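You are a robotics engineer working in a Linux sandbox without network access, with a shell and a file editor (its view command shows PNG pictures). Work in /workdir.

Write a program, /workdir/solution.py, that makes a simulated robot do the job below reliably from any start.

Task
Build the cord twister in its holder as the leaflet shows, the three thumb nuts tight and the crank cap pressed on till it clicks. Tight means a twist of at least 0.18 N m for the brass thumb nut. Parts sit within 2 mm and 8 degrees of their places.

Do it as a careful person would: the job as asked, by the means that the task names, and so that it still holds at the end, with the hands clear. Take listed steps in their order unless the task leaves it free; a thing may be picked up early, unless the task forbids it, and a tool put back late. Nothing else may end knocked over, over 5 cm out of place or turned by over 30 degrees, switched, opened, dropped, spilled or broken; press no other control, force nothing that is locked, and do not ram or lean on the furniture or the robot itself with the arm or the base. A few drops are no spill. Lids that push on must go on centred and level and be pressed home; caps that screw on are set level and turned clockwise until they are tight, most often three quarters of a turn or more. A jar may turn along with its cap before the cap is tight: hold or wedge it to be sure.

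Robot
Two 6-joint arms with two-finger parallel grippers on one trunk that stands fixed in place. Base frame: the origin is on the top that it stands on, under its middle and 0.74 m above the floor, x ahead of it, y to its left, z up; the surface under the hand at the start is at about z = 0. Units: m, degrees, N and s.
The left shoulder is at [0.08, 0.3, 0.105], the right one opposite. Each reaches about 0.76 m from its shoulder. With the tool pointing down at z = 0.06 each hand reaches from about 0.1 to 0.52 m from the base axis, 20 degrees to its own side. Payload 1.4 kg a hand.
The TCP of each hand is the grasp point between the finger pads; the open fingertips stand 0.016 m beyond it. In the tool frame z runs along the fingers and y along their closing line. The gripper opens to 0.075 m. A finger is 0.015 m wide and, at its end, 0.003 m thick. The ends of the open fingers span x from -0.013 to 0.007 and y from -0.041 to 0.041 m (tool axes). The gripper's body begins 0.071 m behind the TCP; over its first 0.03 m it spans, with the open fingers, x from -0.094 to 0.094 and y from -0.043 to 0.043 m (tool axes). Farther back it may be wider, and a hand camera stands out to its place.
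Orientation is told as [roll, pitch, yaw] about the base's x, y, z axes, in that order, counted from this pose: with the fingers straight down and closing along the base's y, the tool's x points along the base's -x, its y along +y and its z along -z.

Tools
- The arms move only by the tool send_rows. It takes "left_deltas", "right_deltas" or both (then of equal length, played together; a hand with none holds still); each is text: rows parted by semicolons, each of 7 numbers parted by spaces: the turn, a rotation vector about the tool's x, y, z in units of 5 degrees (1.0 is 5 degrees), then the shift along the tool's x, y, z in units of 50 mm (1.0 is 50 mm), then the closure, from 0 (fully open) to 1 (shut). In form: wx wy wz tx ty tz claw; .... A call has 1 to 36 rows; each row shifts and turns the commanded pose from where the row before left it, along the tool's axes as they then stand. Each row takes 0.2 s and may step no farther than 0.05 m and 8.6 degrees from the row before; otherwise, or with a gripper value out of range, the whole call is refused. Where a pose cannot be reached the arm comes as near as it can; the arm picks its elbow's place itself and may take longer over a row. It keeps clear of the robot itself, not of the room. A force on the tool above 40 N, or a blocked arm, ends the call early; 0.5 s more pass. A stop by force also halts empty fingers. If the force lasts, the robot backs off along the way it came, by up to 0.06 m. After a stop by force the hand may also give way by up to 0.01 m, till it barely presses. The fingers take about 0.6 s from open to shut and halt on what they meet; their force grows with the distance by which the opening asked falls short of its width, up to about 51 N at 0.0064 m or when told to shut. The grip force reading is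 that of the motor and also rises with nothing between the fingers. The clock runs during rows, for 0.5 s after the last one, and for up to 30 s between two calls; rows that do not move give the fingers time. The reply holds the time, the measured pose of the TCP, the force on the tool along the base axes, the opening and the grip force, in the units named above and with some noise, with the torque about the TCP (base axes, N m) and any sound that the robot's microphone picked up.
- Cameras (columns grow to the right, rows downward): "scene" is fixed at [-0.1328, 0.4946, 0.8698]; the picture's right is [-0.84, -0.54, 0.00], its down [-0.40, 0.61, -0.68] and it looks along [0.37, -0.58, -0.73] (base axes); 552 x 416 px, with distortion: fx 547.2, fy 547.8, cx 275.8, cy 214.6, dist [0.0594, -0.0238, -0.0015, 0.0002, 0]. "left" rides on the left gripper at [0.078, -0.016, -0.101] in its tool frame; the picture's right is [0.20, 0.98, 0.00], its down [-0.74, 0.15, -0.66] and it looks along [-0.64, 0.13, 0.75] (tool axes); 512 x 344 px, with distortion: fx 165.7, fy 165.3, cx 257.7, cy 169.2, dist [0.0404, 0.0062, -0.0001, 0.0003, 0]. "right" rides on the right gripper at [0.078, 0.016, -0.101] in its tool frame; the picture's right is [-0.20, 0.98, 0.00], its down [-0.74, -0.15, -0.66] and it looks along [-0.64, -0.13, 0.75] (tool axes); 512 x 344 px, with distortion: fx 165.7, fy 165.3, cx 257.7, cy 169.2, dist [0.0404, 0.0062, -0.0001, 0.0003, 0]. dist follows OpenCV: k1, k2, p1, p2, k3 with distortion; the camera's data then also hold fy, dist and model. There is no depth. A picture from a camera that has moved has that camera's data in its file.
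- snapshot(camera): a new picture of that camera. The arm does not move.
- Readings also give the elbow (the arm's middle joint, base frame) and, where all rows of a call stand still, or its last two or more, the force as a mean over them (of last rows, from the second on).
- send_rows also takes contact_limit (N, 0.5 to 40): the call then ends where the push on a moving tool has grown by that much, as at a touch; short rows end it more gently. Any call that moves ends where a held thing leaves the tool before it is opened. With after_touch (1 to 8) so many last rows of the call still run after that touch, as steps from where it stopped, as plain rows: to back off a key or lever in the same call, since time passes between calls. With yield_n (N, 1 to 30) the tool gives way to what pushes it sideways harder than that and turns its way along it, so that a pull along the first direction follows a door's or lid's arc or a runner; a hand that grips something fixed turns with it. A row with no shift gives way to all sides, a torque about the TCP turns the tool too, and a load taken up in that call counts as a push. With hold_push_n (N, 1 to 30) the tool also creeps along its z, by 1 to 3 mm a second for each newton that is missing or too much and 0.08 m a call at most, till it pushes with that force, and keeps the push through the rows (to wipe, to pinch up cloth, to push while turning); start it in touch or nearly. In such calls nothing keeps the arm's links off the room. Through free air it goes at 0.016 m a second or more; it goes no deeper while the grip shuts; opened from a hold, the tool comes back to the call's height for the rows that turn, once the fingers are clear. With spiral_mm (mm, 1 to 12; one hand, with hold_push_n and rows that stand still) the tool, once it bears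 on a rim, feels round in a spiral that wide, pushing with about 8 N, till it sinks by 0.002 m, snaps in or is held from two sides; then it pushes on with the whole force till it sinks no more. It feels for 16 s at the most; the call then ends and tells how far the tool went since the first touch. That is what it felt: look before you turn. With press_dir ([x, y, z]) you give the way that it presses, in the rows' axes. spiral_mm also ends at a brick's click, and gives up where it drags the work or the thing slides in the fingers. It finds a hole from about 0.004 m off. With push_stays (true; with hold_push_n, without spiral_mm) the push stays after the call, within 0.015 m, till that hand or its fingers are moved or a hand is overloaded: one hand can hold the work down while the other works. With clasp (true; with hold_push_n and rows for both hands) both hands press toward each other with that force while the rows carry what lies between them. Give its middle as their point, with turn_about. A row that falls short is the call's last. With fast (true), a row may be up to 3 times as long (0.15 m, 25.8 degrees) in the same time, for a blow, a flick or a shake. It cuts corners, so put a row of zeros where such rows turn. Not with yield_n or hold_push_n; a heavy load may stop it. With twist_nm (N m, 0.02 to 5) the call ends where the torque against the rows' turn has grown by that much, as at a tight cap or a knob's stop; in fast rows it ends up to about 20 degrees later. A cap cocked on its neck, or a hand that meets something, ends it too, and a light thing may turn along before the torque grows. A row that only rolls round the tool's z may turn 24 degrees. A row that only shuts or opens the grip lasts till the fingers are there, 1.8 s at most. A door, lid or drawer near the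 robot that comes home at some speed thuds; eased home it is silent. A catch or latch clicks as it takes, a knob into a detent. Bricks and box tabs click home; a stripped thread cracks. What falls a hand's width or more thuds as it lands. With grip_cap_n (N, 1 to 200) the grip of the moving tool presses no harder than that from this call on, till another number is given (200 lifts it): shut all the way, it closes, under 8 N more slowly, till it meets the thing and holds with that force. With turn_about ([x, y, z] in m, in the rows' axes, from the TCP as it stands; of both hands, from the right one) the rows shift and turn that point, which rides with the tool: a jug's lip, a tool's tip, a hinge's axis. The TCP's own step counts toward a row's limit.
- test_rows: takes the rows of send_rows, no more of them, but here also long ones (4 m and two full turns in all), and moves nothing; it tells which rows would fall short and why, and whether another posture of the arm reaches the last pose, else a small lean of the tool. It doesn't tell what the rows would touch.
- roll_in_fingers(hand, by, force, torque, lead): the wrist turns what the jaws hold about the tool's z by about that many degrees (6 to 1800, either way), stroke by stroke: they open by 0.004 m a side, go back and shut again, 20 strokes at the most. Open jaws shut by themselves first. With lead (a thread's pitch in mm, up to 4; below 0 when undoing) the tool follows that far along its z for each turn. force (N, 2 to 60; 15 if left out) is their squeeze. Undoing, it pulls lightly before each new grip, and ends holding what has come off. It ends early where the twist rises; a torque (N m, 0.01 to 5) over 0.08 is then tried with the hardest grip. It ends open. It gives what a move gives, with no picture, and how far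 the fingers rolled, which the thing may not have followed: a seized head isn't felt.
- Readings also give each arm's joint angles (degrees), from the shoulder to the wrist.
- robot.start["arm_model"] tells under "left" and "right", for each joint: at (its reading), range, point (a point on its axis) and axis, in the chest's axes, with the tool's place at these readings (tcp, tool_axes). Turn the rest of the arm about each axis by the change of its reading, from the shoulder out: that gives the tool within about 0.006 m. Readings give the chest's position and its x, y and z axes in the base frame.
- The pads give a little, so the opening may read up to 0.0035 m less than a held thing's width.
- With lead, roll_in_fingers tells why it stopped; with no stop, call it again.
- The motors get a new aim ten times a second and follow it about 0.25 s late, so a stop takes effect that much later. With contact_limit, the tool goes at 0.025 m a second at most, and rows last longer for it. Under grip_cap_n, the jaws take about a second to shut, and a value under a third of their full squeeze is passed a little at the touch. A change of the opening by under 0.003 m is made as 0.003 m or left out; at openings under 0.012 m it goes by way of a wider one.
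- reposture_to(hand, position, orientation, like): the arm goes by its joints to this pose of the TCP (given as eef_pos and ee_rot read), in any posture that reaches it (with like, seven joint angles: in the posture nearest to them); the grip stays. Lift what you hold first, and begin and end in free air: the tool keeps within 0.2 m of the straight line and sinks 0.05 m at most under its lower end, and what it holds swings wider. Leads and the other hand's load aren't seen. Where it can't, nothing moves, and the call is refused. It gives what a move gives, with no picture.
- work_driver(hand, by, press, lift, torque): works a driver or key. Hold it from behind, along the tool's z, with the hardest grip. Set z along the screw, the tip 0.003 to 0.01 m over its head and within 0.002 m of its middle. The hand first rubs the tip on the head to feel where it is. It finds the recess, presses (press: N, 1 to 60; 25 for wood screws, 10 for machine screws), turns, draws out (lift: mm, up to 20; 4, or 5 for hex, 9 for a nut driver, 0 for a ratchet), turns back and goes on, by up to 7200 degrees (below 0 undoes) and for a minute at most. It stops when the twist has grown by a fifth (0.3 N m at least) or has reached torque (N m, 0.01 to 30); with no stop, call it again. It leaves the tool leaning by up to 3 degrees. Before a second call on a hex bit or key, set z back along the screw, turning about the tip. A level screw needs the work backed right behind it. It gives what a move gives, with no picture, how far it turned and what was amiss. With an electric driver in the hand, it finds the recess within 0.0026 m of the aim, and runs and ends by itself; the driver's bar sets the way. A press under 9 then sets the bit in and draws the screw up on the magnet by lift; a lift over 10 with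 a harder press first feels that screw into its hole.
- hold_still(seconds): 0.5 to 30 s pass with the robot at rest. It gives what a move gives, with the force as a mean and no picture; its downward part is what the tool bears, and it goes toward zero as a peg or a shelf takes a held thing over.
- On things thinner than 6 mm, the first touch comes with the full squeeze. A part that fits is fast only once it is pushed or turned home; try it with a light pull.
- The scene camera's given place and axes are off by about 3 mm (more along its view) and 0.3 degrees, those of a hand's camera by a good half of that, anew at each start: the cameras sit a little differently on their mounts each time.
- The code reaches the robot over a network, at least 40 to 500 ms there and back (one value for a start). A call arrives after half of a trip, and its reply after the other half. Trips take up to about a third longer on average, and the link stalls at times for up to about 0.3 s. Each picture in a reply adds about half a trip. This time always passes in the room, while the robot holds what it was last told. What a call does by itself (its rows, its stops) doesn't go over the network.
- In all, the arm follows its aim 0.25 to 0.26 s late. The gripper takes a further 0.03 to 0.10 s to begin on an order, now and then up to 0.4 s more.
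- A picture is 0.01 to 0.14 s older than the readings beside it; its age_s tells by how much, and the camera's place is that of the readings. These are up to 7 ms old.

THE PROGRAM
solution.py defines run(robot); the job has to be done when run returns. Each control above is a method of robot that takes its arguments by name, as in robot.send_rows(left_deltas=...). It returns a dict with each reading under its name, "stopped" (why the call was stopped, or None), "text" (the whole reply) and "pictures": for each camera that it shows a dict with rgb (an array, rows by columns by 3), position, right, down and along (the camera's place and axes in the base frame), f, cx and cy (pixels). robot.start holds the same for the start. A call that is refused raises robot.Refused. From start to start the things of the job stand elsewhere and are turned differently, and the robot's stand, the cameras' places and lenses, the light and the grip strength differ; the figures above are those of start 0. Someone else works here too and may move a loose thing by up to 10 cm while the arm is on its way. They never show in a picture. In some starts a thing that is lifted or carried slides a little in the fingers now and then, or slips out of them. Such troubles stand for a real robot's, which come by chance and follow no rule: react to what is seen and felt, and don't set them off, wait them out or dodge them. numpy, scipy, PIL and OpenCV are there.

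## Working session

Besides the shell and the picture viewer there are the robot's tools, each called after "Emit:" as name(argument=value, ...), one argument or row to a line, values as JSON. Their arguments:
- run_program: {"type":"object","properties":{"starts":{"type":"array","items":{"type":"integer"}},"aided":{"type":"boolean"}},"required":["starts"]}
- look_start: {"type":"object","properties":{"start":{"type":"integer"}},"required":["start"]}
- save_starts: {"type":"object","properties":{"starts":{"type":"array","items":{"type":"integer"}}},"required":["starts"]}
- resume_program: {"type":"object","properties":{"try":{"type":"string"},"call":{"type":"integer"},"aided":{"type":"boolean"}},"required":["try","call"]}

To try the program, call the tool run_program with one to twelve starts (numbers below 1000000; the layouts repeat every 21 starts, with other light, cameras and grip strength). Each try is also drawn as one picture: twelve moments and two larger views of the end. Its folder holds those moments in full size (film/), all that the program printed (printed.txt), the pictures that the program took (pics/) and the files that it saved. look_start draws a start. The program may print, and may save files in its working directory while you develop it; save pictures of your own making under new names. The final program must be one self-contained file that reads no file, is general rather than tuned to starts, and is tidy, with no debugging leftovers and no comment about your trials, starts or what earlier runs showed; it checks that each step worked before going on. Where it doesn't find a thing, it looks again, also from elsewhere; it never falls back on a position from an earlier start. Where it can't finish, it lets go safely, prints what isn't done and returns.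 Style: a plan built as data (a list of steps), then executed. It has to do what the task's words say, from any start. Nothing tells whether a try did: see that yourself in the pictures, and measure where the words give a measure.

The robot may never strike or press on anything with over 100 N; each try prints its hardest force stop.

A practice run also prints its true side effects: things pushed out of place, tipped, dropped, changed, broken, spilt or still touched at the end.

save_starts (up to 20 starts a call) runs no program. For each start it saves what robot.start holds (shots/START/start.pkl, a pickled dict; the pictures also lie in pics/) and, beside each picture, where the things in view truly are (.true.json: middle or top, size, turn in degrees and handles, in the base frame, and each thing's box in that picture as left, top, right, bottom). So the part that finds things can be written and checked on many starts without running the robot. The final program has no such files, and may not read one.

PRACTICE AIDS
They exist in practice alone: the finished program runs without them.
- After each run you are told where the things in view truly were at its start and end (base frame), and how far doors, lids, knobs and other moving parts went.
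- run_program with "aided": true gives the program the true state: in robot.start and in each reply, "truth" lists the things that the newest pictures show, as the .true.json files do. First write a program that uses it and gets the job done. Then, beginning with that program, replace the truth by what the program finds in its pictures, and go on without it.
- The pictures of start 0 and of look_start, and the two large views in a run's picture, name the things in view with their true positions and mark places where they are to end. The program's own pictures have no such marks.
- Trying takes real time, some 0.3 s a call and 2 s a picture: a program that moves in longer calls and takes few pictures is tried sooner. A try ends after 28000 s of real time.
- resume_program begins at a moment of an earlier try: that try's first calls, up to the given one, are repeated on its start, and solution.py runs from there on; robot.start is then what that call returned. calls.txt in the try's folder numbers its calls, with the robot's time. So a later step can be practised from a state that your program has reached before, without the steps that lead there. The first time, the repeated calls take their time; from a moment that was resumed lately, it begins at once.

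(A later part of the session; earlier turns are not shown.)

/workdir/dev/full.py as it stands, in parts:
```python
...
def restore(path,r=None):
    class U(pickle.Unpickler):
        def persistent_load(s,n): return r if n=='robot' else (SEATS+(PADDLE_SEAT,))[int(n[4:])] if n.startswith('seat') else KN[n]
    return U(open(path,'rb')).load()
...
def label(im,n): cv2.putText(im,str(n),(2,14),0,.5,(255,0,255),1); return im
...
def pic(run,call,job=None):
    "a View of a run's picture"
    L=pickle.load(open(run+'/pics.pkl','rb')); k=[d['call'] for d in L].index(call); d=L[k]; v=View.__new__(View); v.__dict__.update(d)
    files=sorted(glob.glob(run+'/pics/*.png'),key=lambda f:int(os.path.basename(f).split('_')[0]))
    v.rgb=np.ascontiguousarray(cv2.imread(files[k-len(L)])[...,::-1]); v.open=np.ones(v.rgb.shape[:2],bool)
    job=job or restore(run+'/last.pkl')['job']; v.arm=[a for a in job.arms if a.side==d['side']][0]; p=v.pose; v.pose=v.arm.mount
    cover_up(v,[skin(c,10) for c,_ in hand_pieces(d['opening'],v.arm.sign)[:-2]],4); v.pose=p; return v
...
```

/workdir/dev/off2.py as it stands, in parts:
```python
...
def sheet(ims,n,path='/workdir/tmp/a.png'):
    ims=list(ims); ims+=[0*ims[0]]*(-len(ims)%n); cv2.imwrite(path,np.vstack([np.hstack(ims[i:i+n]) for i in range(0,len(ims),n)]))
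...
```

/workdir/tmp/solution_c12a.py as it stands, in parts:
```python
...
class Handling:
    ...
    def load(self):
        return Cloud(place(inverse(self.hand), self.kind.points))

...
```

```bash
cd /workdir; cat dev/full.py; cat tmp/t101.py
```

```text
"dev harness: runs the plan with logs and saved states"
import sys;sys.path.insert(0,'/workdir/dev')
from off2 import *
import io,functools,resource
np.set_printoptions(precision=1,suppress=True,linewidth=250)
KN={k.name:k for k in KINDS+(PADDLE,RACK,TRAY)}
class P(pickle.Pickler):
    def persistent_id(s,o):
        if isinstance(o,Kind): return o.name
        if isinstance(o,Rec): return 'robot'
        if isinstance(o,Seat): return 'seat%d'%[x is o for x in SEATS+(PADDLE_SEAT,)].index(True)
def save(o,path): P(open(path,'wb')).dump(o)
def restore(path,r=None):
    class U(pickle.Unpickler):
        def persistent_load(s,n): return r if n=='robot' else (SEATS+(PADDLE_SEAT,))[int(n[4:])] if n.startswith('seat') else KN[n]
    return U(open(path,'rb')).load()
def slim(j,path,**more):
    V=j.views; j.views=[]; save(dict(job=j,**more),path); j.views=V
sn=lambda k:k.name.split()[-1] if k is not PINION and k is not DRIVE else k.name.split()[0]
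ln=lambda T:np.degrees(np.arccos(-T[2,2]))
G={}
class Stop(Exception): pass
def loc(p): return np.rint(place(inverse(G['job'].origin),p)/MM).astype(int)
def nearest_truth(kind,F):
    j,r=G['job'],G['r']; M=true_frame(j.origin); c=place(F,(kind.points.min(0)+kind.points.max(0))/2)
    T=[t for t in r.truth or [] if KIND.get(t['name'],PADDLE if 'paddle' in t['name'] and 'holder' not in t['name'] else None) is kind and 'centre' in t]
    if not T: return ''
    t=min(T,key=lambda t:norm(place(M,t['centre'])-c)); return 'T%s t%s'%((c-place(M,t['centre']))/MM,t.get('tilt'))
def desc(p): return '%s%s t%d s%.2f'%(sn(p.kind),loc(p.heart),tilt_of(p.frame)/DEG,p.score)
def hook(cls,name,after=None,before=None):
    f=getattr(cls,name)
    @functools.wraps(f)
    def g(s,*a,**k):
        x=before(s,*a,**k) if before else None; t=time.process_time(); o=f(s,*a,**k)
        if after: after(s,o,x,time.process_time()-t,*a,**k)
        return o
    setattr(cls,name,g)
def install(r):
    log=r.log; G['r']=r; G['pics']=[]; G['overlap']=[0]
    hook(Bench,'look',lambda s,v,x,t,a:(setattr(v,'call',r.n),setattr(v,'truth',r.truth),G['pics'].append({k:y for k,y in v.__dict__.items() if k not in('rgb','arm','open')}|dict(side=a.side,opening=a.opening,held=a.held and a.held.kind.name)),G.__setitem__('view',v)))
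    hook(Bench,'inspect',lambda s,o,x,t,p,*a,**k:log('inspect',x,'->',o and desc(o),o and nearest_truth(o.kind,o.frame),'%.0fs'%t),lambda s,p,*a:desc(p))
    hook(Bench,'search',lambda s,o,x,t,V:log('search',len(V),'%.0fs'%t,'new',[desc(p) for p in s.loose() if p not in x],'missing',[sn(k) for k in s.missing()]),lambda s,V:list(s.parts))
    def mv(m): return m and '%s %s c%.1f g%s o%d %s leans %d %d to %s t%d'%(desc(m.part),m.arm.side,m.cost,m.grip.width,m.opening/MM,np.rint(inverse(m.hand)[:3,3]/MM),ln(m.start@m.hand),ln(m.goal@m.hand),loc(m.goal[:3,3]),tilt_of(m.goal)/DEG)
    hook(Planner,'towards',lambda s,o,x,t,*a:log('PLAN',mv(o[0]) or 'NONE '+desc(s.part),'direct' if o[1] else 'relay','%.0fs'%t))
    hook(Job,'grasp_cost',lambda s,o,x,t,p,*a,**k:o>4 and log('cost',desc(p),len(a),bool(k),'%.1f'%o))
    hook(Planner,'shove',lambda s,o,x,t:log('SHOVE',desc(s.part),o and (o[0].side,o[2]/MM),'%.0fs'%t))
    hook(Job,'locate_paddle',lambda s,o,x,t:log('PADDLE',s.paddle.seated,difference(s.paddle.frame,x)/U6,[(t['centre'],t['yaw'],t['tilt']) for t in r.truth or [] if t['name']=='twister paddle'],'%.0fs'%t),lambda s:s.origin)
    hook(Handling,'hold_aside',lambda s,o,x,t:log('aside',s.arm.side,loc(s.part.heart),nearest_truth(s.kind,s.frame)))
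    co=sol.colour_overlap
    def co2(*a): G['overlap']=o=co(*a); return o
    sol.colour_overlap=co2
    hook(Handling,'grasp',lambda s,o,x,t:log('grasp ov%.2f open%.1f f%.0f'%(G['overlap'][0],s.arm.opening/MM,s.arm.reply[s.arm.side+'_finger_force']),difference(s.frame,s.move.start)[:3]/MM))
    def meas(s,o,x,t):
        log('measure',rot6(s.arm.tool).T@difference(s.frame,shifted(s.arm.tool,s.offset)@inverse(x))/U6,'sd',np.sqrt(np.diag(s.doubt)),'off',s.offset/MM,nearest_truth(s.kind,s.frame),'%.0fs'%t); G['shots'].append(label(draw(o,s.kind,s.frame,size=max(.05,2.4*s.kind.size),out=200),r.n))
    hook(Handling,'measure',meas,lambda s:s.hand)
    hook(Handling,'miss',lambda s,o,x,t,look=True:look and log('  miss',o,nearest_truth(s.kind,s.frame)))
    hook(Handling,'stir',lambda s,o,x,t,*a:log('  stir',np.array(a),s.miss(False)))
    hook(Handling,'sweep',lambda s,o,x,t,a,b,*c,**k:log('  sweep %d %d'%(a/DEG,b/DEG),'%.1f'%(s.spin/DEG),s.miss(False),'tw',s.arm.twist,'op%.1f'%(s.arm.opening/MM)))
    g0=Handling.gripping
    @contextlib.contextmanager
    def g1(s,sq):
        n=r.n
        with g0(s,sq):
            m=(inverse(s.move.hand)@s.hand)[:3,3]/MM; k=r.n-n; yield
            log('  regrip x%d'%k,m,'end %.0f'%(s.spin/DEG),s.miss(False),'tw',s.arm.twist,'op%.1f'%(s.arm.opening/MM))
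    Handling.gripping=g1
    hook(Job,'filled',lambda s,o,x,t,seat:x is seat and log('FILLED',o,'ov%.2f'%G['overlap'][0],G['fit'][1],(G['fit'][0]-seat.frames(s.origin)[0])[:3,3]/MM),lambda s,seat:s.last_try[0])
    fe=sol.fit_edges
    def fe2(*a): G['fit']=o=fe(*a); return o
    sol.fit_edges=fe2
    hook(Handling,'tighten',lambda s,o,x,t,st:log('  tighten',o,'turns%.1f'%s.part.turns,'%.0f'%(s.spin/DEG),[c[3].get(s.arm.side+'_ft_torque',[0]*3)[2] for c in r.calls[x:]]),lambda s,*a:len(r.calls))
    def conf(s):
        try:
            if G.get('poke') and G['poke'].random()<.2 and s.part.turns==0: s.hand=inverse(s.goal)@shifted(s.arm.tool,s.offset); s.sight(); raise Trouble('poked')
            f0(s)
        finally: log('confirm ov%.2f'%G['overlap'][0],nearest_truth(s.kind,s.goal)); G['shots'].append(label(draw(G['view'],s.kind,s.goal,size=max(.05,2.4*s.kind.size),out=200),r.n))
    f0=Handling.confirm; Handling.confirm=conf
    hook(Handling,'lay_down',lambda s,o,x,t:log('laid',desc(s.part),s.part.inspected,nearest_truth(s.kind,s.part.frame)))
    hook(Job,'bring_home',None,lambda s,seat:(slim(s,'h%d.pkl'%r.n,step=G['step'],call=r.n),log('HOME h%d'%r.n)))
    tp=sol.tooth_phase
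    def tp2(k,*a): o=tp(k,*a); log('  phase',sn(k),'%.1f %.2f'%(o[0]/DEG,o[1])); return o
    sol.tooth_phase=tp2
    oe=sol.open_end
    def oe2(*a): o=oe(*a); log('  open_end %.2f'%o); return o
    sol.open_end=oe2
    def tr(*a):
        log('TROUBLE',*a); G['troubles']=G.get('troubles',0)+1
        if G['troubles']>G.get('most',12): raise Stop('too many troubles')
    sol.print=tr
    def late(s,*a,**k):
        if r.t>G.get('tmax',1e9): raise Stop('too late')
    hook(Arm,'play',None,late)
    G['shots']=[]
def label(im,n): cv2.putText(im,str(n),(2,14),0,.5,(255,0,255),1); return im
def rot6(T): return np.kron(np.eye(2),T[:3,:3])
def pic(run,call,job=None):
    "a View of a run's picture"
    L=pickle.load(open(run+'/pics.pkl','rb')); k=[d['call'] for d in L].index(call); d=L[k]; v=View.__new__(View); v.__dict__.update(d)
    files=sorted(glob.glob(run+'/pics/*.png'),key=lambda f:int(os.path.basename(f).split('_')[0]))
    v.rgb=np.ascontiguousarray(cv2.imread(files[k-len(L)])[...,::-1]); v.open=np.ones(v.rgb.shape[:2],bool)
    job=job or restore(run+'/last.pkl')['job']; v.arm=[a for a in job.arms if a.side==d['side']][0]; p=v.pose; v.pose=v.arm.mount
    cover_up(v,[skin(c,10) for c,_ in hand_pieces(d['opening'],v.arm.sign)[:-2]],4); v.pose=p; return v
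def runner(state=None,upto=99,first=None,extra=None,skip=(),tmax=1e9,poke=False):
    states=state
    def run(robot):
        G['tmax']=tmax; G['poke']=poke and np.random.default_rng(); G['most']=20
        r=Rec(robot); install(r); k0=0; home=False
        state=states[min(states,key=lambda t:abs(t-robot.start['t']))] if isinstance(states,dict) else states
        if state:
            D=restore('/workdir/runs/'+state,r); job=D['job']; job.__dict__.setdefault('last_try',(None,None)); k0=D['step']; r.n=D['call']; home=os.path.basename(state)[0]=='h'
            if k0==1: job.views=[thaw(d,sol,{a.side:a for a in job.arms}) for d in pickle.load(open('/workdir/runs/'+os.path.dirname(state)+'/views.pkl','rb'))]
        else: job=Job(r)
        G['job']=job; ok=False
        try:
            if first: first(job,r)
            for k,step in list(enumerate(PLAN))[k0:upto]:
                G['step']=k
                if any(w in step.name for w in skip): continue
                if home:
                    home=False
                    try: job.bring_home(step.seat or PADDLE_SEAT); continue
                    except Trouble as e: r.log('TROUBLE',e)
                r.log('STEP s%d'%k,step.name,'cpu%d'%time.process_time()); slim(job,'s%d.pkl'%k,step=k,call=r.n)
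                if k==1: pickle.dump([freeze(v) for v in job.views],open('views.pkl','wb'))
                if G.get('poke') and step.action is Job.fit and G['poke'].random()<.2 and step.seat.kind is not CAP: job.last_try=step.seat,step.seat.frames(job.origin)[0]; r.log('EMPTY')
                carry_out(job,step)
            ok=True
            if extra: extra(job,r)
        except Exception as e: r.log('FAILED',traceback.format_exc()[-700:] if not isinstance(e,(Unfinished,Stop)) else e)
        slim(job,'last.pkl',step=G.get('step',0)+ok,call=r.n); pickle.dump(G['pics'],open('pics.pkl','wb')); pickle.dump(r.calls,open('calls.pkl','wb'))
        if G['shots']: sheet(G['shots'],8,'shots.png')
        r.log('END',ok,'cpu%d'%time.process_time(),'rss%d'%(resource.getrusage(0).ru_maxrss/1e3)); print('ok' if ok else 'FAILED at %s'%PLAN[G.get('step',0)].name)
    return run
import sys;sys.path.insert(0,'/workdir/dev')
from full import *
ims=[]
for run,calls,seat in (('045_start96',(492,494,496),SPACER_SEATS[0]),('045_start88',(291,293,295),PINION_SEATS[0]),('045_start88',(602,604,606,608,610),NUT_STARTS[1])):
    job=restore('runs/'+run+'/last.pkl')['job']; L=[d['call'] for d in pickle.load(open('runs/'+run+'/pics.pkl','rb'))]
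    for c in calls:
        if c in L:
            v=pic('runs/'+run,c,job); ims.append(label(draw(v,seat.kind,seat.frames(job.origin)[0],size=.09,out=260),c))
sheet(ims,4)
```

```bash
cd /workdir; export OMP_NUM_THREADS=1 OPENBLAS_NUM_THREADS=1; cat > tmp/t110.py <<'E'
import sys;sys.path.insert(0,'/workdir/dev')
from full import *
run='runs/047_start107'
job=restore(run+'/last.pkl')['job']; P_=pickle.load(open(run+'/pics.pkl','rb')); L=[d['call'] for d in P_]
ims=[]
for c in (462,476,486,490,494,523):
    if c in L:
        v=pic(run,c,job); im=cv2.resize(v.rgb[60:344,110:420],None,fx=2,fy=2,interpolation=cv2.INTER_CUBIC); ims.append(label(im.copy(),c))
sheet(ims,3)
for d in P_:
    if d['call'] in (436,462,490,545,1112):
        print(d['call'])
        for t in d['truth']:
            if any(w in t['name'] for w in('cover','spacer','pinion','drive','paddle','bush')): print('  ',t['name'],t.get('centre'),t.get('yaw'),t.get('tilt'))
E
python tmp/t110.py; cat src/h_parts.py | sed -n 1,158p
```

```text
436
   brass bush [0.384, -0.056, 0.059] -136.0 0
   pinion spindle [0.329, -0.087, 0.059] 97.0 0
   spacer [0.374, -0.011, 0.073] -156.0 0
   brass bush [0.329, -0.087, 0.059] 144.0 0
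   pinion spindle [0.329, -0.025, 0.059] 68.0 0
   spacer [0.295, -0.055, 0.073] 37.0 0
   brass bush [0.33, -0.025, 0.059] -76.0 0
   pinion spindle [0.384, -0.056, 0.059] -53.0 0
   spacer [0.373, -0.101, 0.073] 138.0 0
   drive gear [0.348, -0.056, 0.091] -146.0 0
   gear cover [0.443, -0.25, 0.018] -90.0 0
462
   brass bush [0.384, -0.056, 0.059] -136.0 0
   pinion spindle [0.329, -0.087, 0.059] 97.0 0
   spacer [0.374, -0.011, 0.073] -156.0 0
   brass bush [0.329, -0.087, 0.059] 144.0 0
   pinion spindle [0.329, -0.025, 0.059] 68.0 0
   spacer [0.295, -0.055, 0.073] 37.0 0
   brass bush [0.33, -0.025, 0.059] -76.0 0
   pinion spindle [0.384, -0.056, 0.059] -53.0 0
   spacer [0.373, -0.101, 0.073] 138.0 0
   drive gear [0.348, -0.056, 0.091] -146.0 0
   gear cover [0.349, -0.056, 0.151] -35.0 0
490
   brass bush [0.384, -0.056, 0.059] -136.0 0
   pinion spindle [0.329, -0.087, 0.059] 97.0 0
   spacer [0.374, -0.011, 0.073] -156.0 0
   brass bush [0.329, -0.087, 0.059] 144.0 0
   pinion spindle [0.329, -0.025, 0.059] 68.0 0
   spacer [0.295, -0.055, 0.073] 37.0 0
   brass bush [0.33, -0.025, 0.059] -76.0 0
   pinion spindle [0.384, -0.056, 0.059] -53.0 0
   spacer [0.373, -0.101, 0.073] 138.0 0
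   drive gear [0.348, -0.056, 0.091] -146.0 0
   gear cover [0.348, -0.056, 0.116] -35.0 0
545
   brass bush [0.384, -0.056, 0.059] -136.0 0
   pinion spindle [0.329, -0.088, 0.059] 96.0 0
   spacer [0.374, -0.011, 0.073] -156.0 0
   brass bush [0.329, -0.087, 0.059] 144.0 0
   pinion spindle [0.329, -0.025, 0.059] 64.0 0
   spacer [0.295, -0.055, 0.073] 37.0 0
   brass bush [0.33, -0.025, 0.059] -76.0 0
   pinion spindle [0.384, -0.056, 0.059] -53.0 0
   spacer [0.373, -0.101, 0.073] 138.0 0
   drive gear [0.348, -0.056, 0.091] -145.0 0
   gear cover [0.142, 0.08, 0.01] 32.0 0
1112
   brass bush [0.384, -0.056, 0.059] -136.0 0
   pinion spindle [0.329, -0.088, 0.059] 92.0 0
   spacer [0.374, -0.011, 0.073] -156.0 0
   brass bush [0.329, -0.087, 0.059] 144.0 0
   pinion spindle [0.329, -0.024, 0.059] 60.0 0
   spacer [0.295, -0.055, 0.073] 37.0 0
   brass bush [0.33, -0.024, 0.059] -76.0 0
   pinion spindle [0.384, -0.056, 0.059] -58.0 0
   spacer [0.373, -0.101, 0.073] 138.0 0
   drive gear [0.348, -0.057, 0.091] -144.0 3
   gear cover [0.349, -0.059, 0.116] 82.0 0


# ---------------------------------------------------------------- the parts

BRASS, BLACK, CREAM, RED, GREEN, BROWN, WOOD, STEEL = range(8)
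HOLE = -2


@dataclass(frozen=True)
class Piece:
    """A cylinder or, without a radius, a box of one colour; mm in the part's frame, z up as built."""

    colour: int
    z: tuple
    radius: float = 0
    x: tuple = (0, 0)
    y: tuple = (0, 0)
    teeth: int = 0

    def solid(self, frame):
        return block(frame, self.x, self.y, self.z, self.radius)

    @property
    def span(self):
        return self.radius + min(np.ptp(self.x), np.ptp(self.y)) / 2

    @property
    def bulk(self):
        """The piece as it looks: a gear's outline lies within its tips."""
        return replace(self, radius=self.radius - 1.5) if self.teeth else self

    def edges(self, spacing):
        if self.radius:
            count = max(12, round(2 * math.pi * self.radius / spacing))
            return joined([circle(self.radius * MM, count, np.array([self.x[0], self.y[0], z]) * MM) for z in self.z])
        ring = [(self.x[i], self.y[j]) for i, j in ((0, 0), (1, 0), (1, 1), (0, 1), (0, 0))]
        lines = [[(*xy, z) for xy in ring] for z in self.z] + [[(*xy, z) for z in self.z] for xy in ring[1:]]
        return joined([polyline(np.array(line) * MM, spacing * MM) for line in lines])

    def flanks(self, eye):
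        """The two straight lines that bound a cylinder as seen from an eye."""
        middle = np.array([self.x[0], self.y[0], 0]) * MM
        way = eye - middle
        angles = math.atan2(way[1], way[0]) + np.array([-1, 1]) * math.acos(min(1, self.radius * MM / norm(way[:2])))
        heights = np.arange(self.z[0] + 1, self.z[1] - 0.5, 2.0) * MM
        points = (middle + self.radius * MM * heading(angles)[:, None] + heights[:, None] * UP).reshape(-1, 3)
        return points, 0 * points + UP


@dataclass(frozen=True)
class Grip:
    """An upright stretch of a part that fingers can pinch (mm); a flat one only along the part's y."""

    width: float
    z: tuple
    x: float = 0
    flat: bool = False
    dislike: float = 0
    lean: float = None


@dataclass(eq=False)
class Kind:
    """A kind of part: its pieces, its holes as (z, radius, x, y) on the end faces, and where to hold it."""

    name: str
    count: int
    pieces: tuple
    holes: tuple = ()
    grips: tuple = ()
    rests: tuple = (0, 90, 180)
    leans: tuple = (25, 50, 130)
    either_way_up: bool = False
    round: bool = True

    def __post_init__(self):
        self.height = max(piece.z[1] for piece in self.pieces) * MM
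        self.stem = min(piece.z[1] for piece in self.pieces) * MM
        self.middle = self.height / 2 * UP
        self.colours = np.array([piece.colour for piece in self.pieces])
        self.lead = self.pieces[0]
        own = [piece for piece in self.pieces if piece.colour == self.lead.colour]
        self.heart = np.average([np.mean([piece.x, piece.y, piece.z], 1) for piece in own], 0,
                                [piece.span * np.ptp(piece.z) for piece in own]) * MM
        self.girth = norm(joined([piece.edges(2) for piece in own])[0] - self.heart).max() * 1.1 + 3 * MM
        self.bulk = np.array([piece.bulk.solid(WORLD) for piece in self.pieces])
        self.rims = joined([piece.bulk.edges(2 + piece.span / 16) for piece in self.pieces])
        self.mouths = [circle(radius * MM, 12, np.array([x, y, z]) * MM) for z, radius, x, y in self.holes]
        levels = [replace(piece, z=(z, z)) for piece in self.pieces for z in np.linspace(*piece.z, 2 + int(np.ptp(piece.z) / 6))]
        self.points = np.unique(np.concatenate([level.edges(3 + level.span / 16)[0] for level in levels]), axis=0)
        self.size = norm(self.points - self.middle).max()

    def solids(self, frame):
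        return [piece.solid(frame) for piece in self.pieces]

    def colour_along(self, eye, points):
        """The colour met on the way from an eye through points, all in the part's frame; -1 past the part."""
        hits = first_hits(self.bulk, eye, points)
        return np.where(np.isfinite(hits.min(1)), self.colours[hits.argmin(1)], -1)

    def outline(self, eye):
        """The edges in sight of an eye: points, tangents, and the colours to their left and right."""
        points, tangents = joined([self.rims] + [piece.bulk.flanks(eye) for piece in self.pieces if piece.radius])
        seen = in_sight(self.bulk, eye, points)
        points, tangents = points[seen], tangents[seen]
        aside = 0.4 * MM * unit(np.cross(points - eye, tangents))
        sides = self.colour_along(eye, np.concatenate([points - aside, points + aside])).reshape(2, -1).T
        edges = [(points, tangents, sides)]
        for points, tangents in self.mouths:
            upward = points[0, 2] > 0
            if unit(eye - points[0])[2] * (1 if upward else -1) > 0.35:
                seen = in_sight(self.bulk, eye, points)
                edges.append((points[seen], tangents[seen] * (-1 if upward else 1), np.tile((self.colours[0], HOLE), (seen.sum(), 1))))
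        return joined(edges)


BUSH = Kind("brass bush", 3, (Piece(BRASS, (8, 16.5), 8.3), Piece(BRASS, (0, 8), 5.6)),
            ((16.5, 3.2, 0, 0), (0, 3.2, 0, 0)), (Grip(17, (8, 16.5)),), (0, 71, 90, 180), (35, 130))
PINION = Kind("pinion spindle", 3, (Piece(CREAM, (36, 45.5), 14, teeth=12), Piece(CREAM, (45.5, 54.7), 6.6), Piece(STEEL, (0, 36), 2.8)),
              (), (Grip(28, (36, 45.5)), Grip(13.5, (45.5, 54.7), dislike=1.8)), (73, 90, 180), (0, 40, 115))
DRIVE = Kind("drive gear", 1, (Piece(RED, (17, 26.3), 26, teeth=24), Piece(RED, (26.3, 36), 7.3), Piece(RED, (8, 17), 7.3),
                               Piece(STEEL, (0, 8), 4), Piece(STEEL, (36, 59), 4.9), Piece(STEEL, (59, 70), 4.2), Piece(STEEL, (70, 80), 2.9)),
             (), (Grip(10, (36, 59)),), (37,), (0, 110))
SPACER = Kind("spacer", 3, (Piece(BLACK, (0, 27.8), 6.8),), ((27.8, 3.3, 0, 0), (0, 3.3, 0, 0)), (Grip(14, (8, 28)),), (0, 90, 180), (35, 65), either_way_up=True)
COVER = Kind("gear cover", 1, (Piece(GREEN, (0, 5), 64), Piece(GREEN, (5, 19), 10.8)),
             ((19, 5.2, 0, 0), *((5, 3.4, *at) for at in STUDS)), (Grip(22, (5, 19), lean=-7.5),), (0,), (), round=False)
NUT = Kind("brass thumb nut", 3, (Piece(BRASS, (4, 14), 12.7), Piece(BRASS, (0, 4), 6.8)),
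           ((14, 3.2, 0, 0), (0, 3.2, 0, 0)), (Grip(26, (4, 14)),))
CRANK = Kind("crank", 1, (Piece(BROWN, (12, 39.5), 7.5, (47, 47)), Piece(STEEL, (0, 12), x=(-9, 55.8), y=(-8.8, 8.8))), ((12, 4, 0, 0),),
             (Grip(18, (0, 12), 14, flat=True), Grip(18, (0, 12), 24, flat=True, dislike=0.3), Grip(15, (14, 39), 47, dislike=6)), (0,), (18, -18), round=False)
CAP = Kind("crank cap", 1, (Piece(BLACK, (0, 12.3), 7.9),), ((0, 3.1, 0, 0),), (Grip(16, (0, 12.3)),))
RACK = Kind("rack", 1, (Piece(WOOD, (0, 4), x=(-120, 145), y=(115, 275)), Piece(WOOD, (0, 14), x=(-120, -65), y=(115, 275)),
                        Piece(WOOD, (0, 44), x=(-10, 40), y=(115, 275)), Piece(WOOD, (0, 14), x=(88, 132), y=(173, 217))))
TRAY = Kind("tray", 1, (Piece(WOOD, (0, 8), x=(-120, 165), y=(-275, -115)), *(Piece(WOOD, (8, 20), 2.5, (-45, -45), (y, y)) for y in (-140, -195, -250))))
PADDLE = Kind("paddle", 1, (Piece(WOOD, (50, DECK), DECK_RADIUS), Piece(WOOD, (50, DECK), x=(-130, -60), y=(-15, 15)),
                            *(Piece(STEEL, (DECK, 106), 3, (x, x), (y, y)) for x, y in STUDS)),
              tuple((DECK, radius, *at) for at, radius in DECK_HOLES), (Grip(30, (50, DECK), -84, flat=True),), (0,), (), round=False)
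KINDS = (BUSH, PINION, DRIVE, SPACER, COVER, NUT, CRANK, CAP)


@dataclass(eq=False)
class Part:
    kind: Kind
    frame: np.ndarray
    score: float = 1.0
    seated: bool = False
    inspected: bool = False
    confirmed: bool = False
    turns: float = 0.0
    relays: int = 0

    @property
    def solids(self):
        return self.kind.solids(self.frame)

    @property
    def heart(self):
        return place(self.frame, self.kind.heart)
```

View /workdir/tmp/a.png

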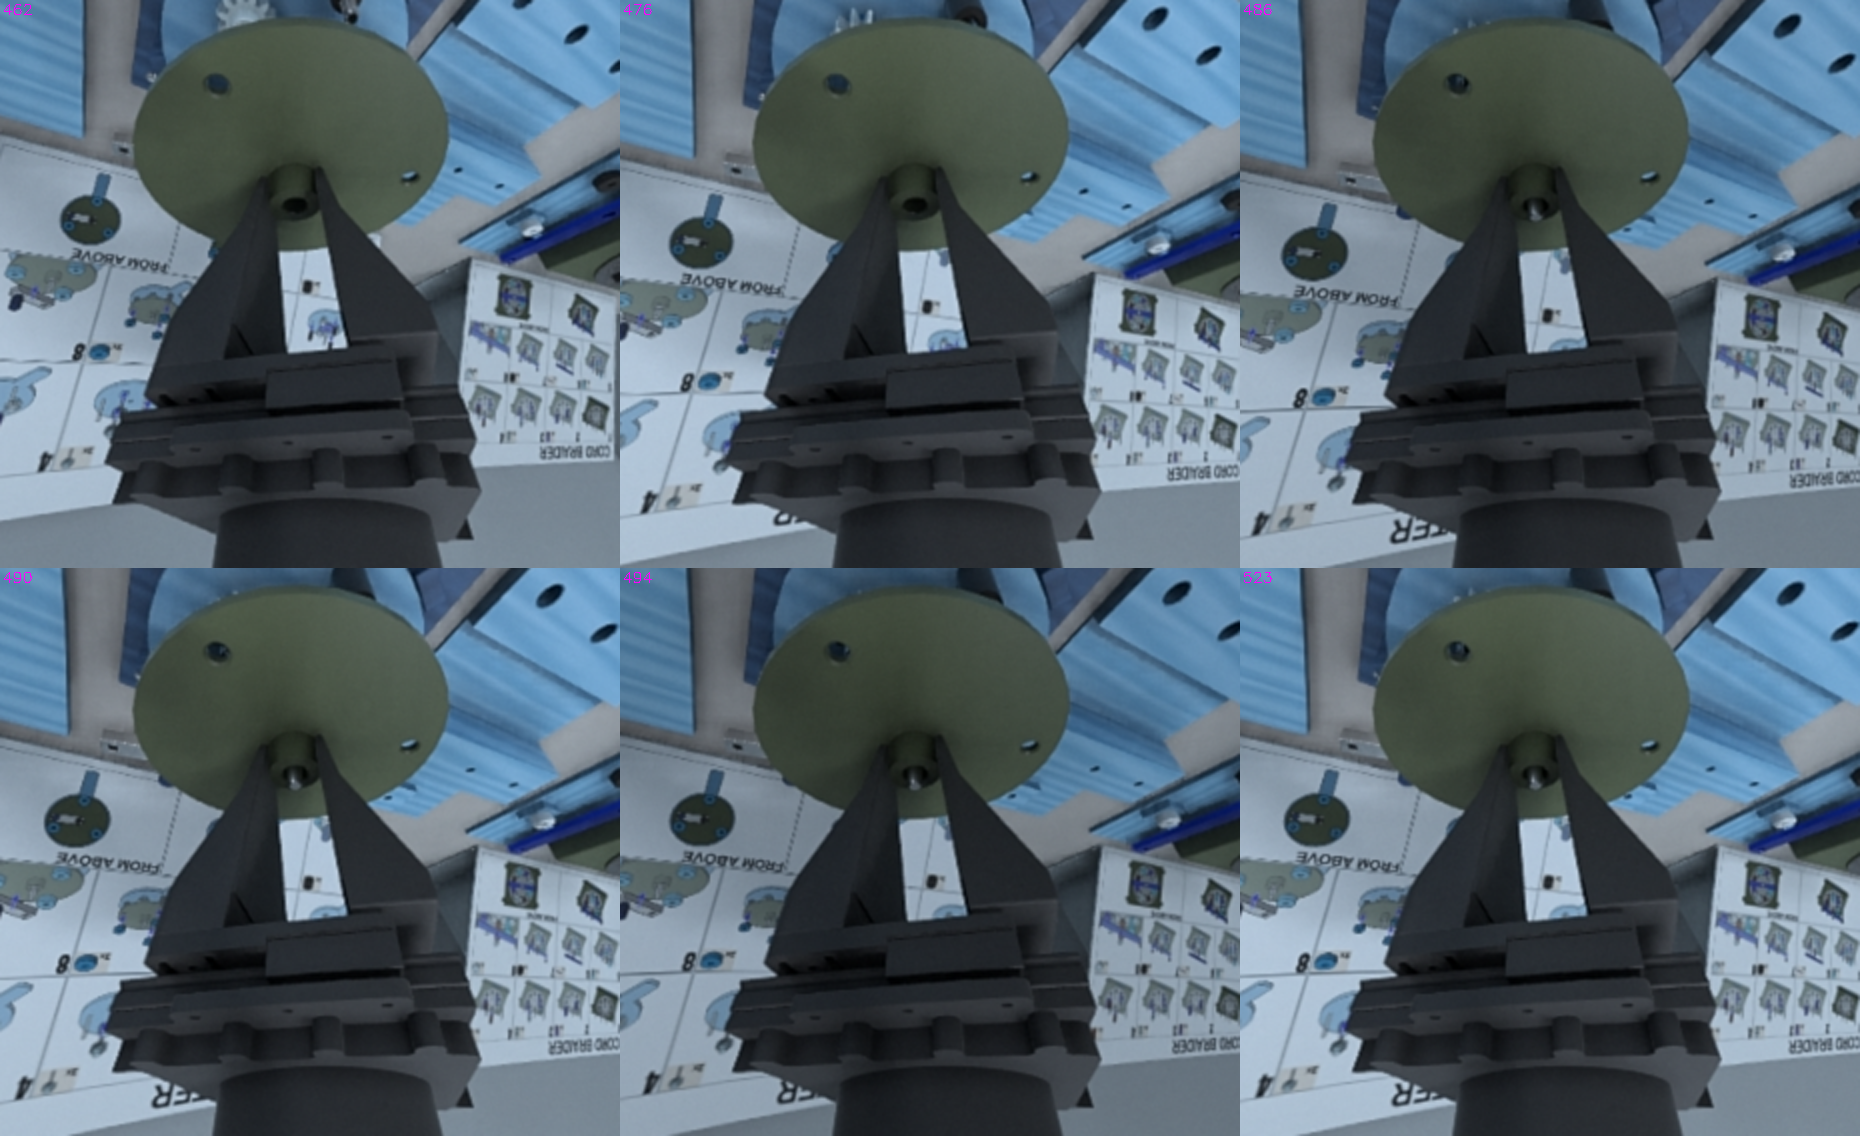

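```bash
cd /workdir; export OMP_NUM_THREADS=1 OPENBLAS_NUM_THREADS=1; cat src/i_see.py; python dev/show.py runs/047_start107 220 | grep -n -i "cover" | head -20
```

```text
# ---------------------------------------------------------------- seeing the parts

def ramp(value, zero, one):
    return np.clip((value - zero) / (one - zero), 0, 1)


def likeness(rgb, white):
    """How much colours look like each of the parts' colours, from 0 to 1."""
    red, green, blue = np.moveaxis(rgb / white.astype(np.float32) + 0.03, -1, 0)
    warm, yellow = np.log(red / green), np.log(green / blue)
    tan, lime = yellow + warm, yellow - warm
    return np.stack([ramp(yellow, 0.45, 0.7) * ramp(lime, 0.2, 0.35) * ramp(green, 0.08, 0.16),
                     ramp(green + 0.5 * tan.clip(0), 0.82, 0.22) * ramp(tan, 0.75, 0.45) * ramp(lime, 0.25, 0.15),
                     ramp(tan, 0.05, 0.11) * ramp(tan, 0.42, 0.3) * ramp(green, 0.3, 0.45) * ramp(lime, -0.04, 0.01),
                     ramp(warm, 0.55, 0.8), ramp(warm, -0.05, -0.13),
                     ramp(warm, 0.24, 0.38) * ramp(warm, 0.7, 0.55) * ramp(lime, 0.2, 0.08) * ramp(green, 0.75, 0.5),
                     ramp(tan, 0.15, 0.35) * ramp(lime, 0, 0.06), 0 * green], -1)


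def edge_favour(view, sides):
    """Prefers edges that have the model's colours on the right sides."""
    rows, (left_colour, right_colour) = np.arange(len(sides)), sides.T

    def favour(left, right):
        change = likeness(left, view.white) - likeness(right, view.white)
        seen = np.maximum(change[rows, :, left_colour], -change[rows, :, right_colour])
        result = 0.15 + 0.85 * ramp(seen, 0.05, 0.5)
        result[((sides == STEEL) | (sides < 0)).all(1)] = 0.9
        result[(left_colour == right_colour) & (left_colour != STEEL)] = 0.6
        darker = ramp(right.sum(-1) / (left.sum(-1) + 1), 0.95, 0.7)
        return np.where(right_colour[:, None] == HOLE, darker, result)
    return favour


def teeth_equations(kind, frame, view, points, tangents, outward):
    """Like edge_equations for a gear's rim, which lies where its colour is used up on average."""
    sight, radial = points - place(inverse(frame), view.eye), unit(points * (1, 1, 0))
    normals = unit(np.cross(sight, tangents)) * outward[:, None]
    smear = np.ptp(kind.lead.z) * np.abs(dot(sight, np.cross(UP, radial))) / (np.abs(sight[:, 2]) + 1e-6)
    inset = (2.4 * np.clip(1 - smear / 4.5, 0.2, 1) - 1.5) * dot(radial, normals)
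    pixels = view.project(place(frame, points[:, None] + normals[:, None] * np.arange(-4, 4.1, 0.8)[:, None] * MM))
    rgb = sample(view.rgb, pixels)
    like, faded = likeness(rgb, view.white)[..., kind.lead.colour], 0.4 * norm(sight) / MM / view.focal[0]
    if kind.lead.colour == RED:
        warm = np.log((rgb[..., 0] + 4) / (rgb[..., 1] + 4))
        like, faded = ramp(warm, warm[:, -2:].mean(1, keepdims=True).clip(None, 0.4), max(np.median(warm[:, :2]), 0.6)), 1.7 * faded
    misses = (like.mean(1) - 0.5) * 8.8 + inset + faded
    support = view.shows(pixels).all(1) * np.clip(like[:, :2].mean(1) - like[:, -2:].mean(1), 0.05, 1)
    weight = np.sqrt(support) / 0.9
    return normals @ frame[:3, :3].T / MM * weight[:, None], misses * weight, support / (1 + (misses / 3) ** 2)


def part_equations(kind, frame, view, solids, tolerance):
    """Edge equations of a part in a view, the points they hold for, and how much edge was found and sought."""
    local, tangents, sides = kind.outline(place(inverse(frame), view.eye))
    points, outward = place(frame, local), (sides[:, 0] >= 0) * 1.0 - (sides[:, 1] >= 0)
    toothed = (norm(local[:, :2]) > (kind.lead.radius - 2) * MM) & (kind.lead.teeth > 0)
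    seen = view.shows(view.project(points)) & (view.local(points)[:, 2] > 0.02) & in_sight(view.blocks(solids), view.eye, points, 1.5 * MM)
    plain, toothed = np.flatnonzero(seen & ~toothed), np.flatnonzero(seen & toothed & (outward != 0))
    found = [edge_equations(view, points[plain], tangents[plain] @ frame[:3, :3].T, tolerance, edge_favour(view, sides[plain]))]
    if len(toothed):
        found.append(teeth_equations(kind, frame, view, local[toothed], tangents[toothed], outward[toothed]))
    (rows, misses, support), used = joined(found), np.r_[plain, toothed]
    outward[toothed] = 1
    weight = np.where(sides[used, 0] == sides[used, 1], 0.4, 1.0) * np.where((sides[used, 1] == HOLE) & (not kind.round), 1.5, 1)
    swell = outward[used] * norm(rows) * view.local(points[used])[:, 2] / view.focal[0]
    found = support @ weight ** 2 + 0.25 * (~seen).sum(), weight @ weight + (~seen).sum()
    return np.c_[rows, swell] * weight[:, None], misses * weight, points[used], np.array(found)


def spread(shift, angle):
    return np.diag(np.r_[np.broadcast_to(shift, 3) * MM, np.broadcast_to(angle, 3) * DEG] ** 2)


def fit_edges(kind, frame, views, solids, tolerances, doubt=spread(8, 25)):
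    """Moves a part until its edges lie on those in the views.

    Gives its frame, the share of its edges that were found, and the covariance of its heart's pose. Blur makes
    outlines swell or shrink a little, and several views never quite agree, so both are fitted too.
    """
    start = heart = frame @ pose(position=kind.heart)
    hold = np.diag(np.r_[np.full(7, 0.6 if kind.lead.teeth else 0.3), np.full(3 * len(views), 0.6 * MM if len(views) > 1 else 1e-6)] ** -2)
    hold[:6, :6] = np.linalg.inv(doubt)
    shifts = np.zeros((len(views), 3))
    for tolerance in tolerances:
        firm, push, found = hold.copy(), hold @ np.r_[difference(start, heart), 0, -shifts.ravel()], np.array([0, 1e-9])
        for k, view in enumerate(views):
            seen_at = shifted(heart, shifts[k]) @ pose(position=-kind.heart)
            rows, misses, points, share = part_equations(kind, seen_at, view, solids, tolerance)
            own = np.kron(np.eye(len(views))[k], rows[:, :3])
            rows = np.c_[rows[:, :3], np.cross(points - heart[:3, 3], rows[:, :3]), rows[:, 3], own]
            firm, push, found = firm + rows.T @ rows, push + rows.T @ misses, found + share
        step = np.linalg.solve(firm, push)
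        heart, shifts = nudged(heart, step[:6]), shifts + step[7:].reshape(-1, 3)
    return heart @ pose(position=-kind.heart), found[0] / found[1], np.linalg.inv(firm)[:6, :6]


def register(view, paddle, parts, solids):
    """Corrects where a view was taken from by the edges of the paddle and of the parts on it."""
    told, hold = view.pose, np.linalg.inv(2 * view.arm.doubt(view.q))
    for tolerance in (2.5, 1.6, 1, 0.6, 0.5):
        equations = [paddle_equations(view, paddle, view.blocks(solids), tolerance)]
        for part in parts:
            rows, misses, points, _ = part_equations(part.kind, part.frame, view, solids, tolerance)
            equations.append((np.c_[-rows[:, :3], np.cross(rows[:, :3], points - view.eye)], misses))
        rows, misses = joined(equations)
        view.pose = nudged(view.pose, np.linalg.solve(hold + rows.T @ rows, hold @ difference(told, view.pose) + rows.T @ misses))


def colour_patch(view, middle, radius, colour, solids):
    """Points across the line of sight, how far each is hidden, and how much it has a colour that the rim has not."""
    steps = np.linspace(-1, 1, 21)
    across = np.stack(np.meshgrid(steps, steps, 0), -1).reshape(-1, 3)
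    points = middle + radius * across @ shortest_turn(UP, middle - view.eye).T
    pixels, cover = view.project(points), first_hits(view.blocks(solids), view.eye, points).min(1)
    seen = view.shows(pixels) & (norm(across) < 1.05) & (cover > 1 - radius / norm(middle - view.eye))
    like, rim = likeness(sample(view.rgb, pixels[seen]), view.white)[:, colour], norm(across[seen]) > 0.85
    if rim.sum() > 8:
        floor = np.median(like[rim])
        like = ramp((like - floor) / max(np.percentile(like, 92) - floor, 0.3), 0.2, 0.6)
    return points[seen], cover[seen], like


def colour_overlap(kind, frames, views, solids):
    """For each frame, how well the part would cover just the patch of its colour in the views."""
    pieces, both, either = carried(kind.bulk, frames), np.zeros(len(frames)), 1e-9
    for view in views:
        points, cover, like = colour_patch(view, place(frames, kind.heart).mean(0), kind.girth, kind.lead.colour, solids)
        hits = first_hits(pieces, view.eye, points).reshape(len(points), *pieces.shape[:2])
        met, own = hits.min(2) < cover[:, None] + 0.015, kind.colours[hits.argmin(2)] == kind.lead.colour
        both, either = both + like @ (met & own), either + (met & own).sum(0) + like @ ~met
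    return both / either


def nearest_views(views, point, solids, count):
    """The closest views that show a point."""
    showing = [view for view in views if view.local(point)[2] > 0.03 and view.shows(view.project(point), 8)
               and in_sight(view.blocks(solids), view.eye, point[None], 4 * MM)[0]]
    return sorted(showing, key=lambda view: norm(view.eye - point))[:count]


def colour_votes(views, points, colours, solids, reach=0.4):
    """For each point, how much the views that show it agree that a patch of each colour is there."""
    total, count = np.zeros((len(points), len(colours))), np.zeros(len(points))
    for view in views:
        like = likeness(cv2.GaussianBlur(view.rgb.astype(np.float32), (0, 0), 0.8), view.white)
        like[..., CREAM] = cv2.erode(like[..., CREAM], np.ones((3, 3), np.uint8))
        for colour in (BLACK, CREAM, BROWN):
            like[..., colour] = cv2.morphologyEx(like[..., colour], cv2.MORPH_TOPHAT, np.ones((41, 41), np.uint8))
        coarse = np.stack(np.meshgrid(*(np.arange(0, size + 5, 5) for size in view.size)), -1)
        free = first_hits(view.blocks(solids), view.eye, view.eye + view.rays(coarse).reshape(-1, 3)).min(1).clip(0, 1)
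        near = np.flatnonzero((norm(points - view.eye) < reach) & (view.local(points)[:, 2] > 0.03))
        pixels, distance = view.project(points[near]), norm(points[near] - view.eye)
        weight = view.shows(pixels) * (distance < sample(free.reshape(coarse.shape[:2]), pixels / 5)) * np.minimum(1, 0.25 / distance) ** 3
        total[near] += weight[:, None] * sample(cv2.GaussianBlur(like, (0, 0), 1.5)[..., colours], pixels).reshape(len(near), len(colours))
        count[near] += weight
    return total / (count[:, None] + 1)


def colour_middle(point, colour, radius, views, solids):
    """Draws a point to the middle of the patches of a colour around it."""
    for _ in range(3):
        firm, push = 0.05 * np.eye(3), np.zeros(3)
        for view in views:
            points, _, like = colour_patch(view, point, radius, colour, solids)
            weight, sight = (len(points) / 350) ** 4 * min(1, like.sum() / 60), unit(point - view.eye)
            firm += weight * (np.eye(3) - np.outer(sight, sight))
            push += weight * like @ (points - point) / (like.sum() + 1e-6)
        point = point + np.linalg.solve(firm, push)
    return point


def tilt_of(frame):
    return angle_between(frame[:3, 2], UP)


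def postures(kind):
    """Ways in which a kind of part may lie about, in families that differ only by their heading."""
    tilts = [axis_turn(1, tilt * DEG) for tilt in kind.rests + kind.leans]
    tilts += [axis_turn(0, roll * DEG) for roll in (90, -90) if kind is CRANK]
    count = 25 if kind in (CRANK, PINION, COVER) else 12
    return [spins(1 if kind.round and abs(tilt[2, 2]) > 0.999 else count)[:, :3, :3] @ tilt for tilt in tilts]


def at_rest(kind, frame, solids):
    """The nearest frame in which a part would lie freely on the flat thing under it."""
    heart, axis = place(frame, kind.heart), frame[:3, 2]
    tilt = min(np.radians(kind.rests), key=lambda rest: abs(rest - tilt_of(frame)))
    rotation = shortest_turn(axis, math.cos(tilt) * UP + math.sin(tilt) * unit(axis * (1, 1, 0) + 1e-9 * EX)) @ frame[:3, :3]
    rested = pose(rotation, heart - rotation @ kind.heart)
    lowest = place(rested, kind.points)[:, 2].min()
    above = heart * (1, 1, 0) + max(heart[2] + 10 * MM, 20 * MM) * UP
    return shifted(rested, (above[2] - min(first_hits(solids, above, above[None] - UP).min(), above[2]) - lowest) * UP)


def appraised(kind, frame, views, solids, tolerances, doubt=spread(8, 25)):
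    """A loose part fitted to the views, with a score for its edges, its colours and its resting on something."""
    frame, edges, _ = fit_edges(kind, frame, views, solids, tolerances, doubt)
    gaps = signed_distance(solids, place(frame, kind.points)).min(1)
    gap = gaps.min()
    if kind in (BUSH, PINION, DRIVE) and tilt_of(frame) < 15 * DEG:
        gap = min(abs(gap), abs(gaps[kind.points[:, 2] >= kind.stem].min()))
    overlap = colour_overlap(kind, frame[None], views, solids)[0]
    return Part(kind, frame, (edges + overlap) / 2 * (0.4 + 0.6 * ramp(abs(gap), 9 * MM, MM)))


def recognise(kind, point, views, solids, tries=4):
    """The best fit of a kind of part to the patch of its colour at a point."""
    fits = [Part(kind, pose(position=point - kind.heart), 0)]
    if len(views) < 2:
        return fits[0]
    if kind is COVER:
        rested = at_rest(kind, pose(position=point), solids)
        point = place(fit_edges(kind, rested, views, solids, (8, 6, 4, 2.5), spread((20, 20, 2), 2))[0], kind.heart)
    else:
        point = colour_middle(point, kind.lead.colour, kind.girth, views, solids)
    guesses = []
    for turns in postures(kind):
        frames = pose(turns, point - turns @ kind.heart)
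        rough = colour_overlap(kind, frames, views[:4], solids)
        guesses += [(rough[k], frames[k]) for k in np.argsort(-rough)[:None if kind.size > 0.025 else 1] if rough[k] > 0.2]
    guesses.sort(key=lambda guess: -guess[0])
    if kind.size > 0.025:
        quick = [(rough, *fit_edges(kind, frame, views[:3], solids, (3, 1.5), spread(2, 10))) for rough, frame in guesses]
        guesses = sorted(((rough / 4 + edges, frame) for rough, frame, edges, _ in quick), key=lambda guess: -guess[0])
    for _, frame in guesses[:tries]:
        fits.append(appraised(kind, frame, views, solids, (2.5, 2, 1.5, 1, 0.6)))
        rested = at_rest(kind, fits[-1].frame, solids)
        if angle_between(rested[:3, 2], fits[-1].frame[:3, 2]) < 20 * DEG:
            fits.append(appraised(kind, rested, views, solids, (2, 1.5, 1, 0.6), spread((3, 3, 0.05), (0.05, 0.05, 10))))
            fits[-1].score += 0.02
    return max(fits, key=lambda fit: fit.score)


def open_end(frame, views, solids):
    """Above zero if the views show the cap's hole at the lower end of its frame, below zero if at the upper."""
    total = 0
    for height, outward in ((0, -1), (CAP.height, 1)):
        middle = place(frame, height * UP)
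        for view in views:
            facing = outward * frame[:3, 2] @ unit(view.eye - middle)
            rings = [view.project(place(frame, circle(radius * MM, 16, height * UP)[0])) for radius in (0.6, 1.6, 5.3)]
            if facing > 0.45 and view.shows(rings[2]).all() and in_sight(view.blocks(solids), view.eye, middle[None], MM)[0]:
                inner, rim = np.mean(sample(view.rgb, np.array(rings[:2]))), np.median(sample(view.rgb, rings[2]))
                total -= outward * facing * np.clip(math.log((rim + 5) / (inner + 5)) - 0.15, -0.15, 0.3) * min(1, 0.15 / norm(view.eye - middle)) ** 2
    return total


def identify(colour, point, views, solids):
    """The part of a colour that best explains what the views show at a point."""
    views = nearest_views(views, point, solids, 6)
    part = max((recognise(kind, point, views, solids) for kind in KINDS if kind.lead.colour == colour), key=lambda part: part.score)
    if part.kind is CAP and open_end(part.frame, views, solids) < 0:
        part.frame = part.frame @ pose(TOOL_DOWN, CAP.height * UP)
    return part


def colour_leads(views, points, colours, solids, most=12):
    """The points at which the views agree best on each colour: (vote, colour, point), best first."""
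    leads = []
    for colour, votes in zip(colours, colour_votes(views, points, colours, solids).T):
        radius = min(kind.girth for kind in KINDS if kind.lead.colour == colour)
        for _ in range(most):
            vote, point = votes.max(), points[votes.argmax()]
            if vote < 0.08:
                break
            peak = norm(points - point) < radius
            for _ in range(4):
                point = np.average(points, 0, (norm(points - point) < radius) * ramp(votes, 0.6 * vote, vote) + 1e-12)
            leads.append((vote, colour, point))
            votes[peak | (norm((points - point) * (1, 1, 0.5)) < radius + 5 * MM)] = 0
    return sorted(leads, key=lambda lead: -lead[0])


def lying_places(frame, solids, supports):
    """A grid of the points at which the heart of a loose part may be."""
    grid = place(frame, level_grid((-0.29, 0.3), (-0.37, 0.355), 4 * MM)).reshape(-1, 3)
    layers = (grid + height * MM * UP for height in range(6, 125, 6))
    near = (layer[signed_distance(supports, layer).min(1) < 31 * MM] for layer in layers)
    return np.concatenate([layer[signed_distance(solids, layer).min(1) > 3 * MM] for layer in near])


def tooth_phase(kind, frame, views, solids):
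    """The angle of one of a gear's teeth in its frame, and how clearly the teeth were seen."""
    gear, angles = kind.lead, np.arange(0, 2 * math.pi, 2 * math.pi / kind.lead.teeth / 12)
    total = 0
    for view in views:
        for inset in (1.0, 1.8, 2.6):
            points = place(frame, (heading(angles) * (gear.radius - inset) + gear.z[1] * UP) * MM)
            pixels = view.project(points)
            seen = (view.shows(pixels) & in_sight(np.r_[view.blocks(solids), kind.solids(frame)], view.eye, points, MM)).reshape(-1, 12).all(1)
            red, green, blue = np.log(sample(view.rgb, pixels) + 8).T
            waves = ((red - green if gear.colour == RED else 2 * blue - red) * np.exp(1j * gear.teeth * angles)).reshape(-1, 12).sum(1)
            total += (waves / (np.abs(waves) + 0.1))[seen].sum()
    return np.angle(total) / gear.teeth, abs(total) / (3 * gear.teeth * len(views))
4:73 167.2 search 34 66s new ['cover[95 -195 14] t0 s0.82', 'pinion[107 152 18] t89 s0.68', 'bush[-29 201 13] t0 s0.89', 'spacer[128 30 14] t179 s0.89', 'crank[153 -36 26] t0 s0.66', 'pinion[-177 198 16] t72 s0.80', 'bush[
149:436 844.2 STEP s16 cover cpu117
150:436 844.2 PLAN cover[95 -195 14] t0 s0.82 right c0.8 g22 o36 [3. -0. 26.] leans 14 14 to [0 0 87] t0 direct 0s
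151:445 858.1 TROUBLE cover: the fingers missed a gear cover
152:451 869.5 inspect cover[95 -195 14] t0 s0.47 -> cover[80 -188 14] t0 s0.68 T[1.1 -1.7 -0.5] t0 2s
153:451 869.5 PLAN cover[80 -188 14] t0 s0.68 right c0.8 g22 o36 [3. -0. 26.] leans 14 14 to [0 0 87] t0 direct 0s
196:529 980.0 TROUBLE cover: a gear cover stuck 18 mm over its seat
198:539 997.9 laid cover[-206 136 5] t0 s0.75 True T[0.1 1. -0.6] t0
200:545 1011.0 PLAN cover[-206 136 5] t0 s0.75 right c0.8 g22 o36 [3. -0. 26.] leans 14 14 to [0 0 87] t0 direct 0s
243:625 1122.2 TROUBLE cover: a gear cover stuck 18 mm over its seat
245:635 1140.6 laid cover[-210 178 6] t0 s0.75 True T[-1.5 0.7 -0.4] t0
247:641 1152.7 PLAN cover[-210 178 6] t0 s0.75 right c0.8 g22 o36 [3. -0. 26.] leans 14 14 to [0 0 87] t0 direct 0s
289:718 1259.7 TROUBLE cover: a gear cover stuck 18 mm over its seat
291:728 1279.1 laid cover[-191 184 5] t0 s0.75 True T[-0.2 0.3 -0.7] t0
293:734 1293.0 PLAN cover[-191 184 5] t0 s0.75 right c0.8 g22 o36 [3. -0. 26.] leans 14 14 to [0 0 87] t0 direct 0s
336:813 1402.5 TROUBLE cover: a gear cover stuck 18 mm over its seat
338:823 1422.3 laid cover[-197 159 5] t0 s0.71 True T[-0.2 0.8 -0.6] t0
340:829 1434.5 PLAN cover[-197 159 5] t0 s0.71 right c0.8 g22 o36 [3. -0. 26.] leans 14 14 to [0 0 87] t0 direct 0s
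389:917 1564.6 TROUBLE cover: a gear cover stuck 18 mm over its seat
391:927 1584.5 laid cover[-195 157 5] t0 s0.75 True T[-1.5 1.6 -1.] t0
```

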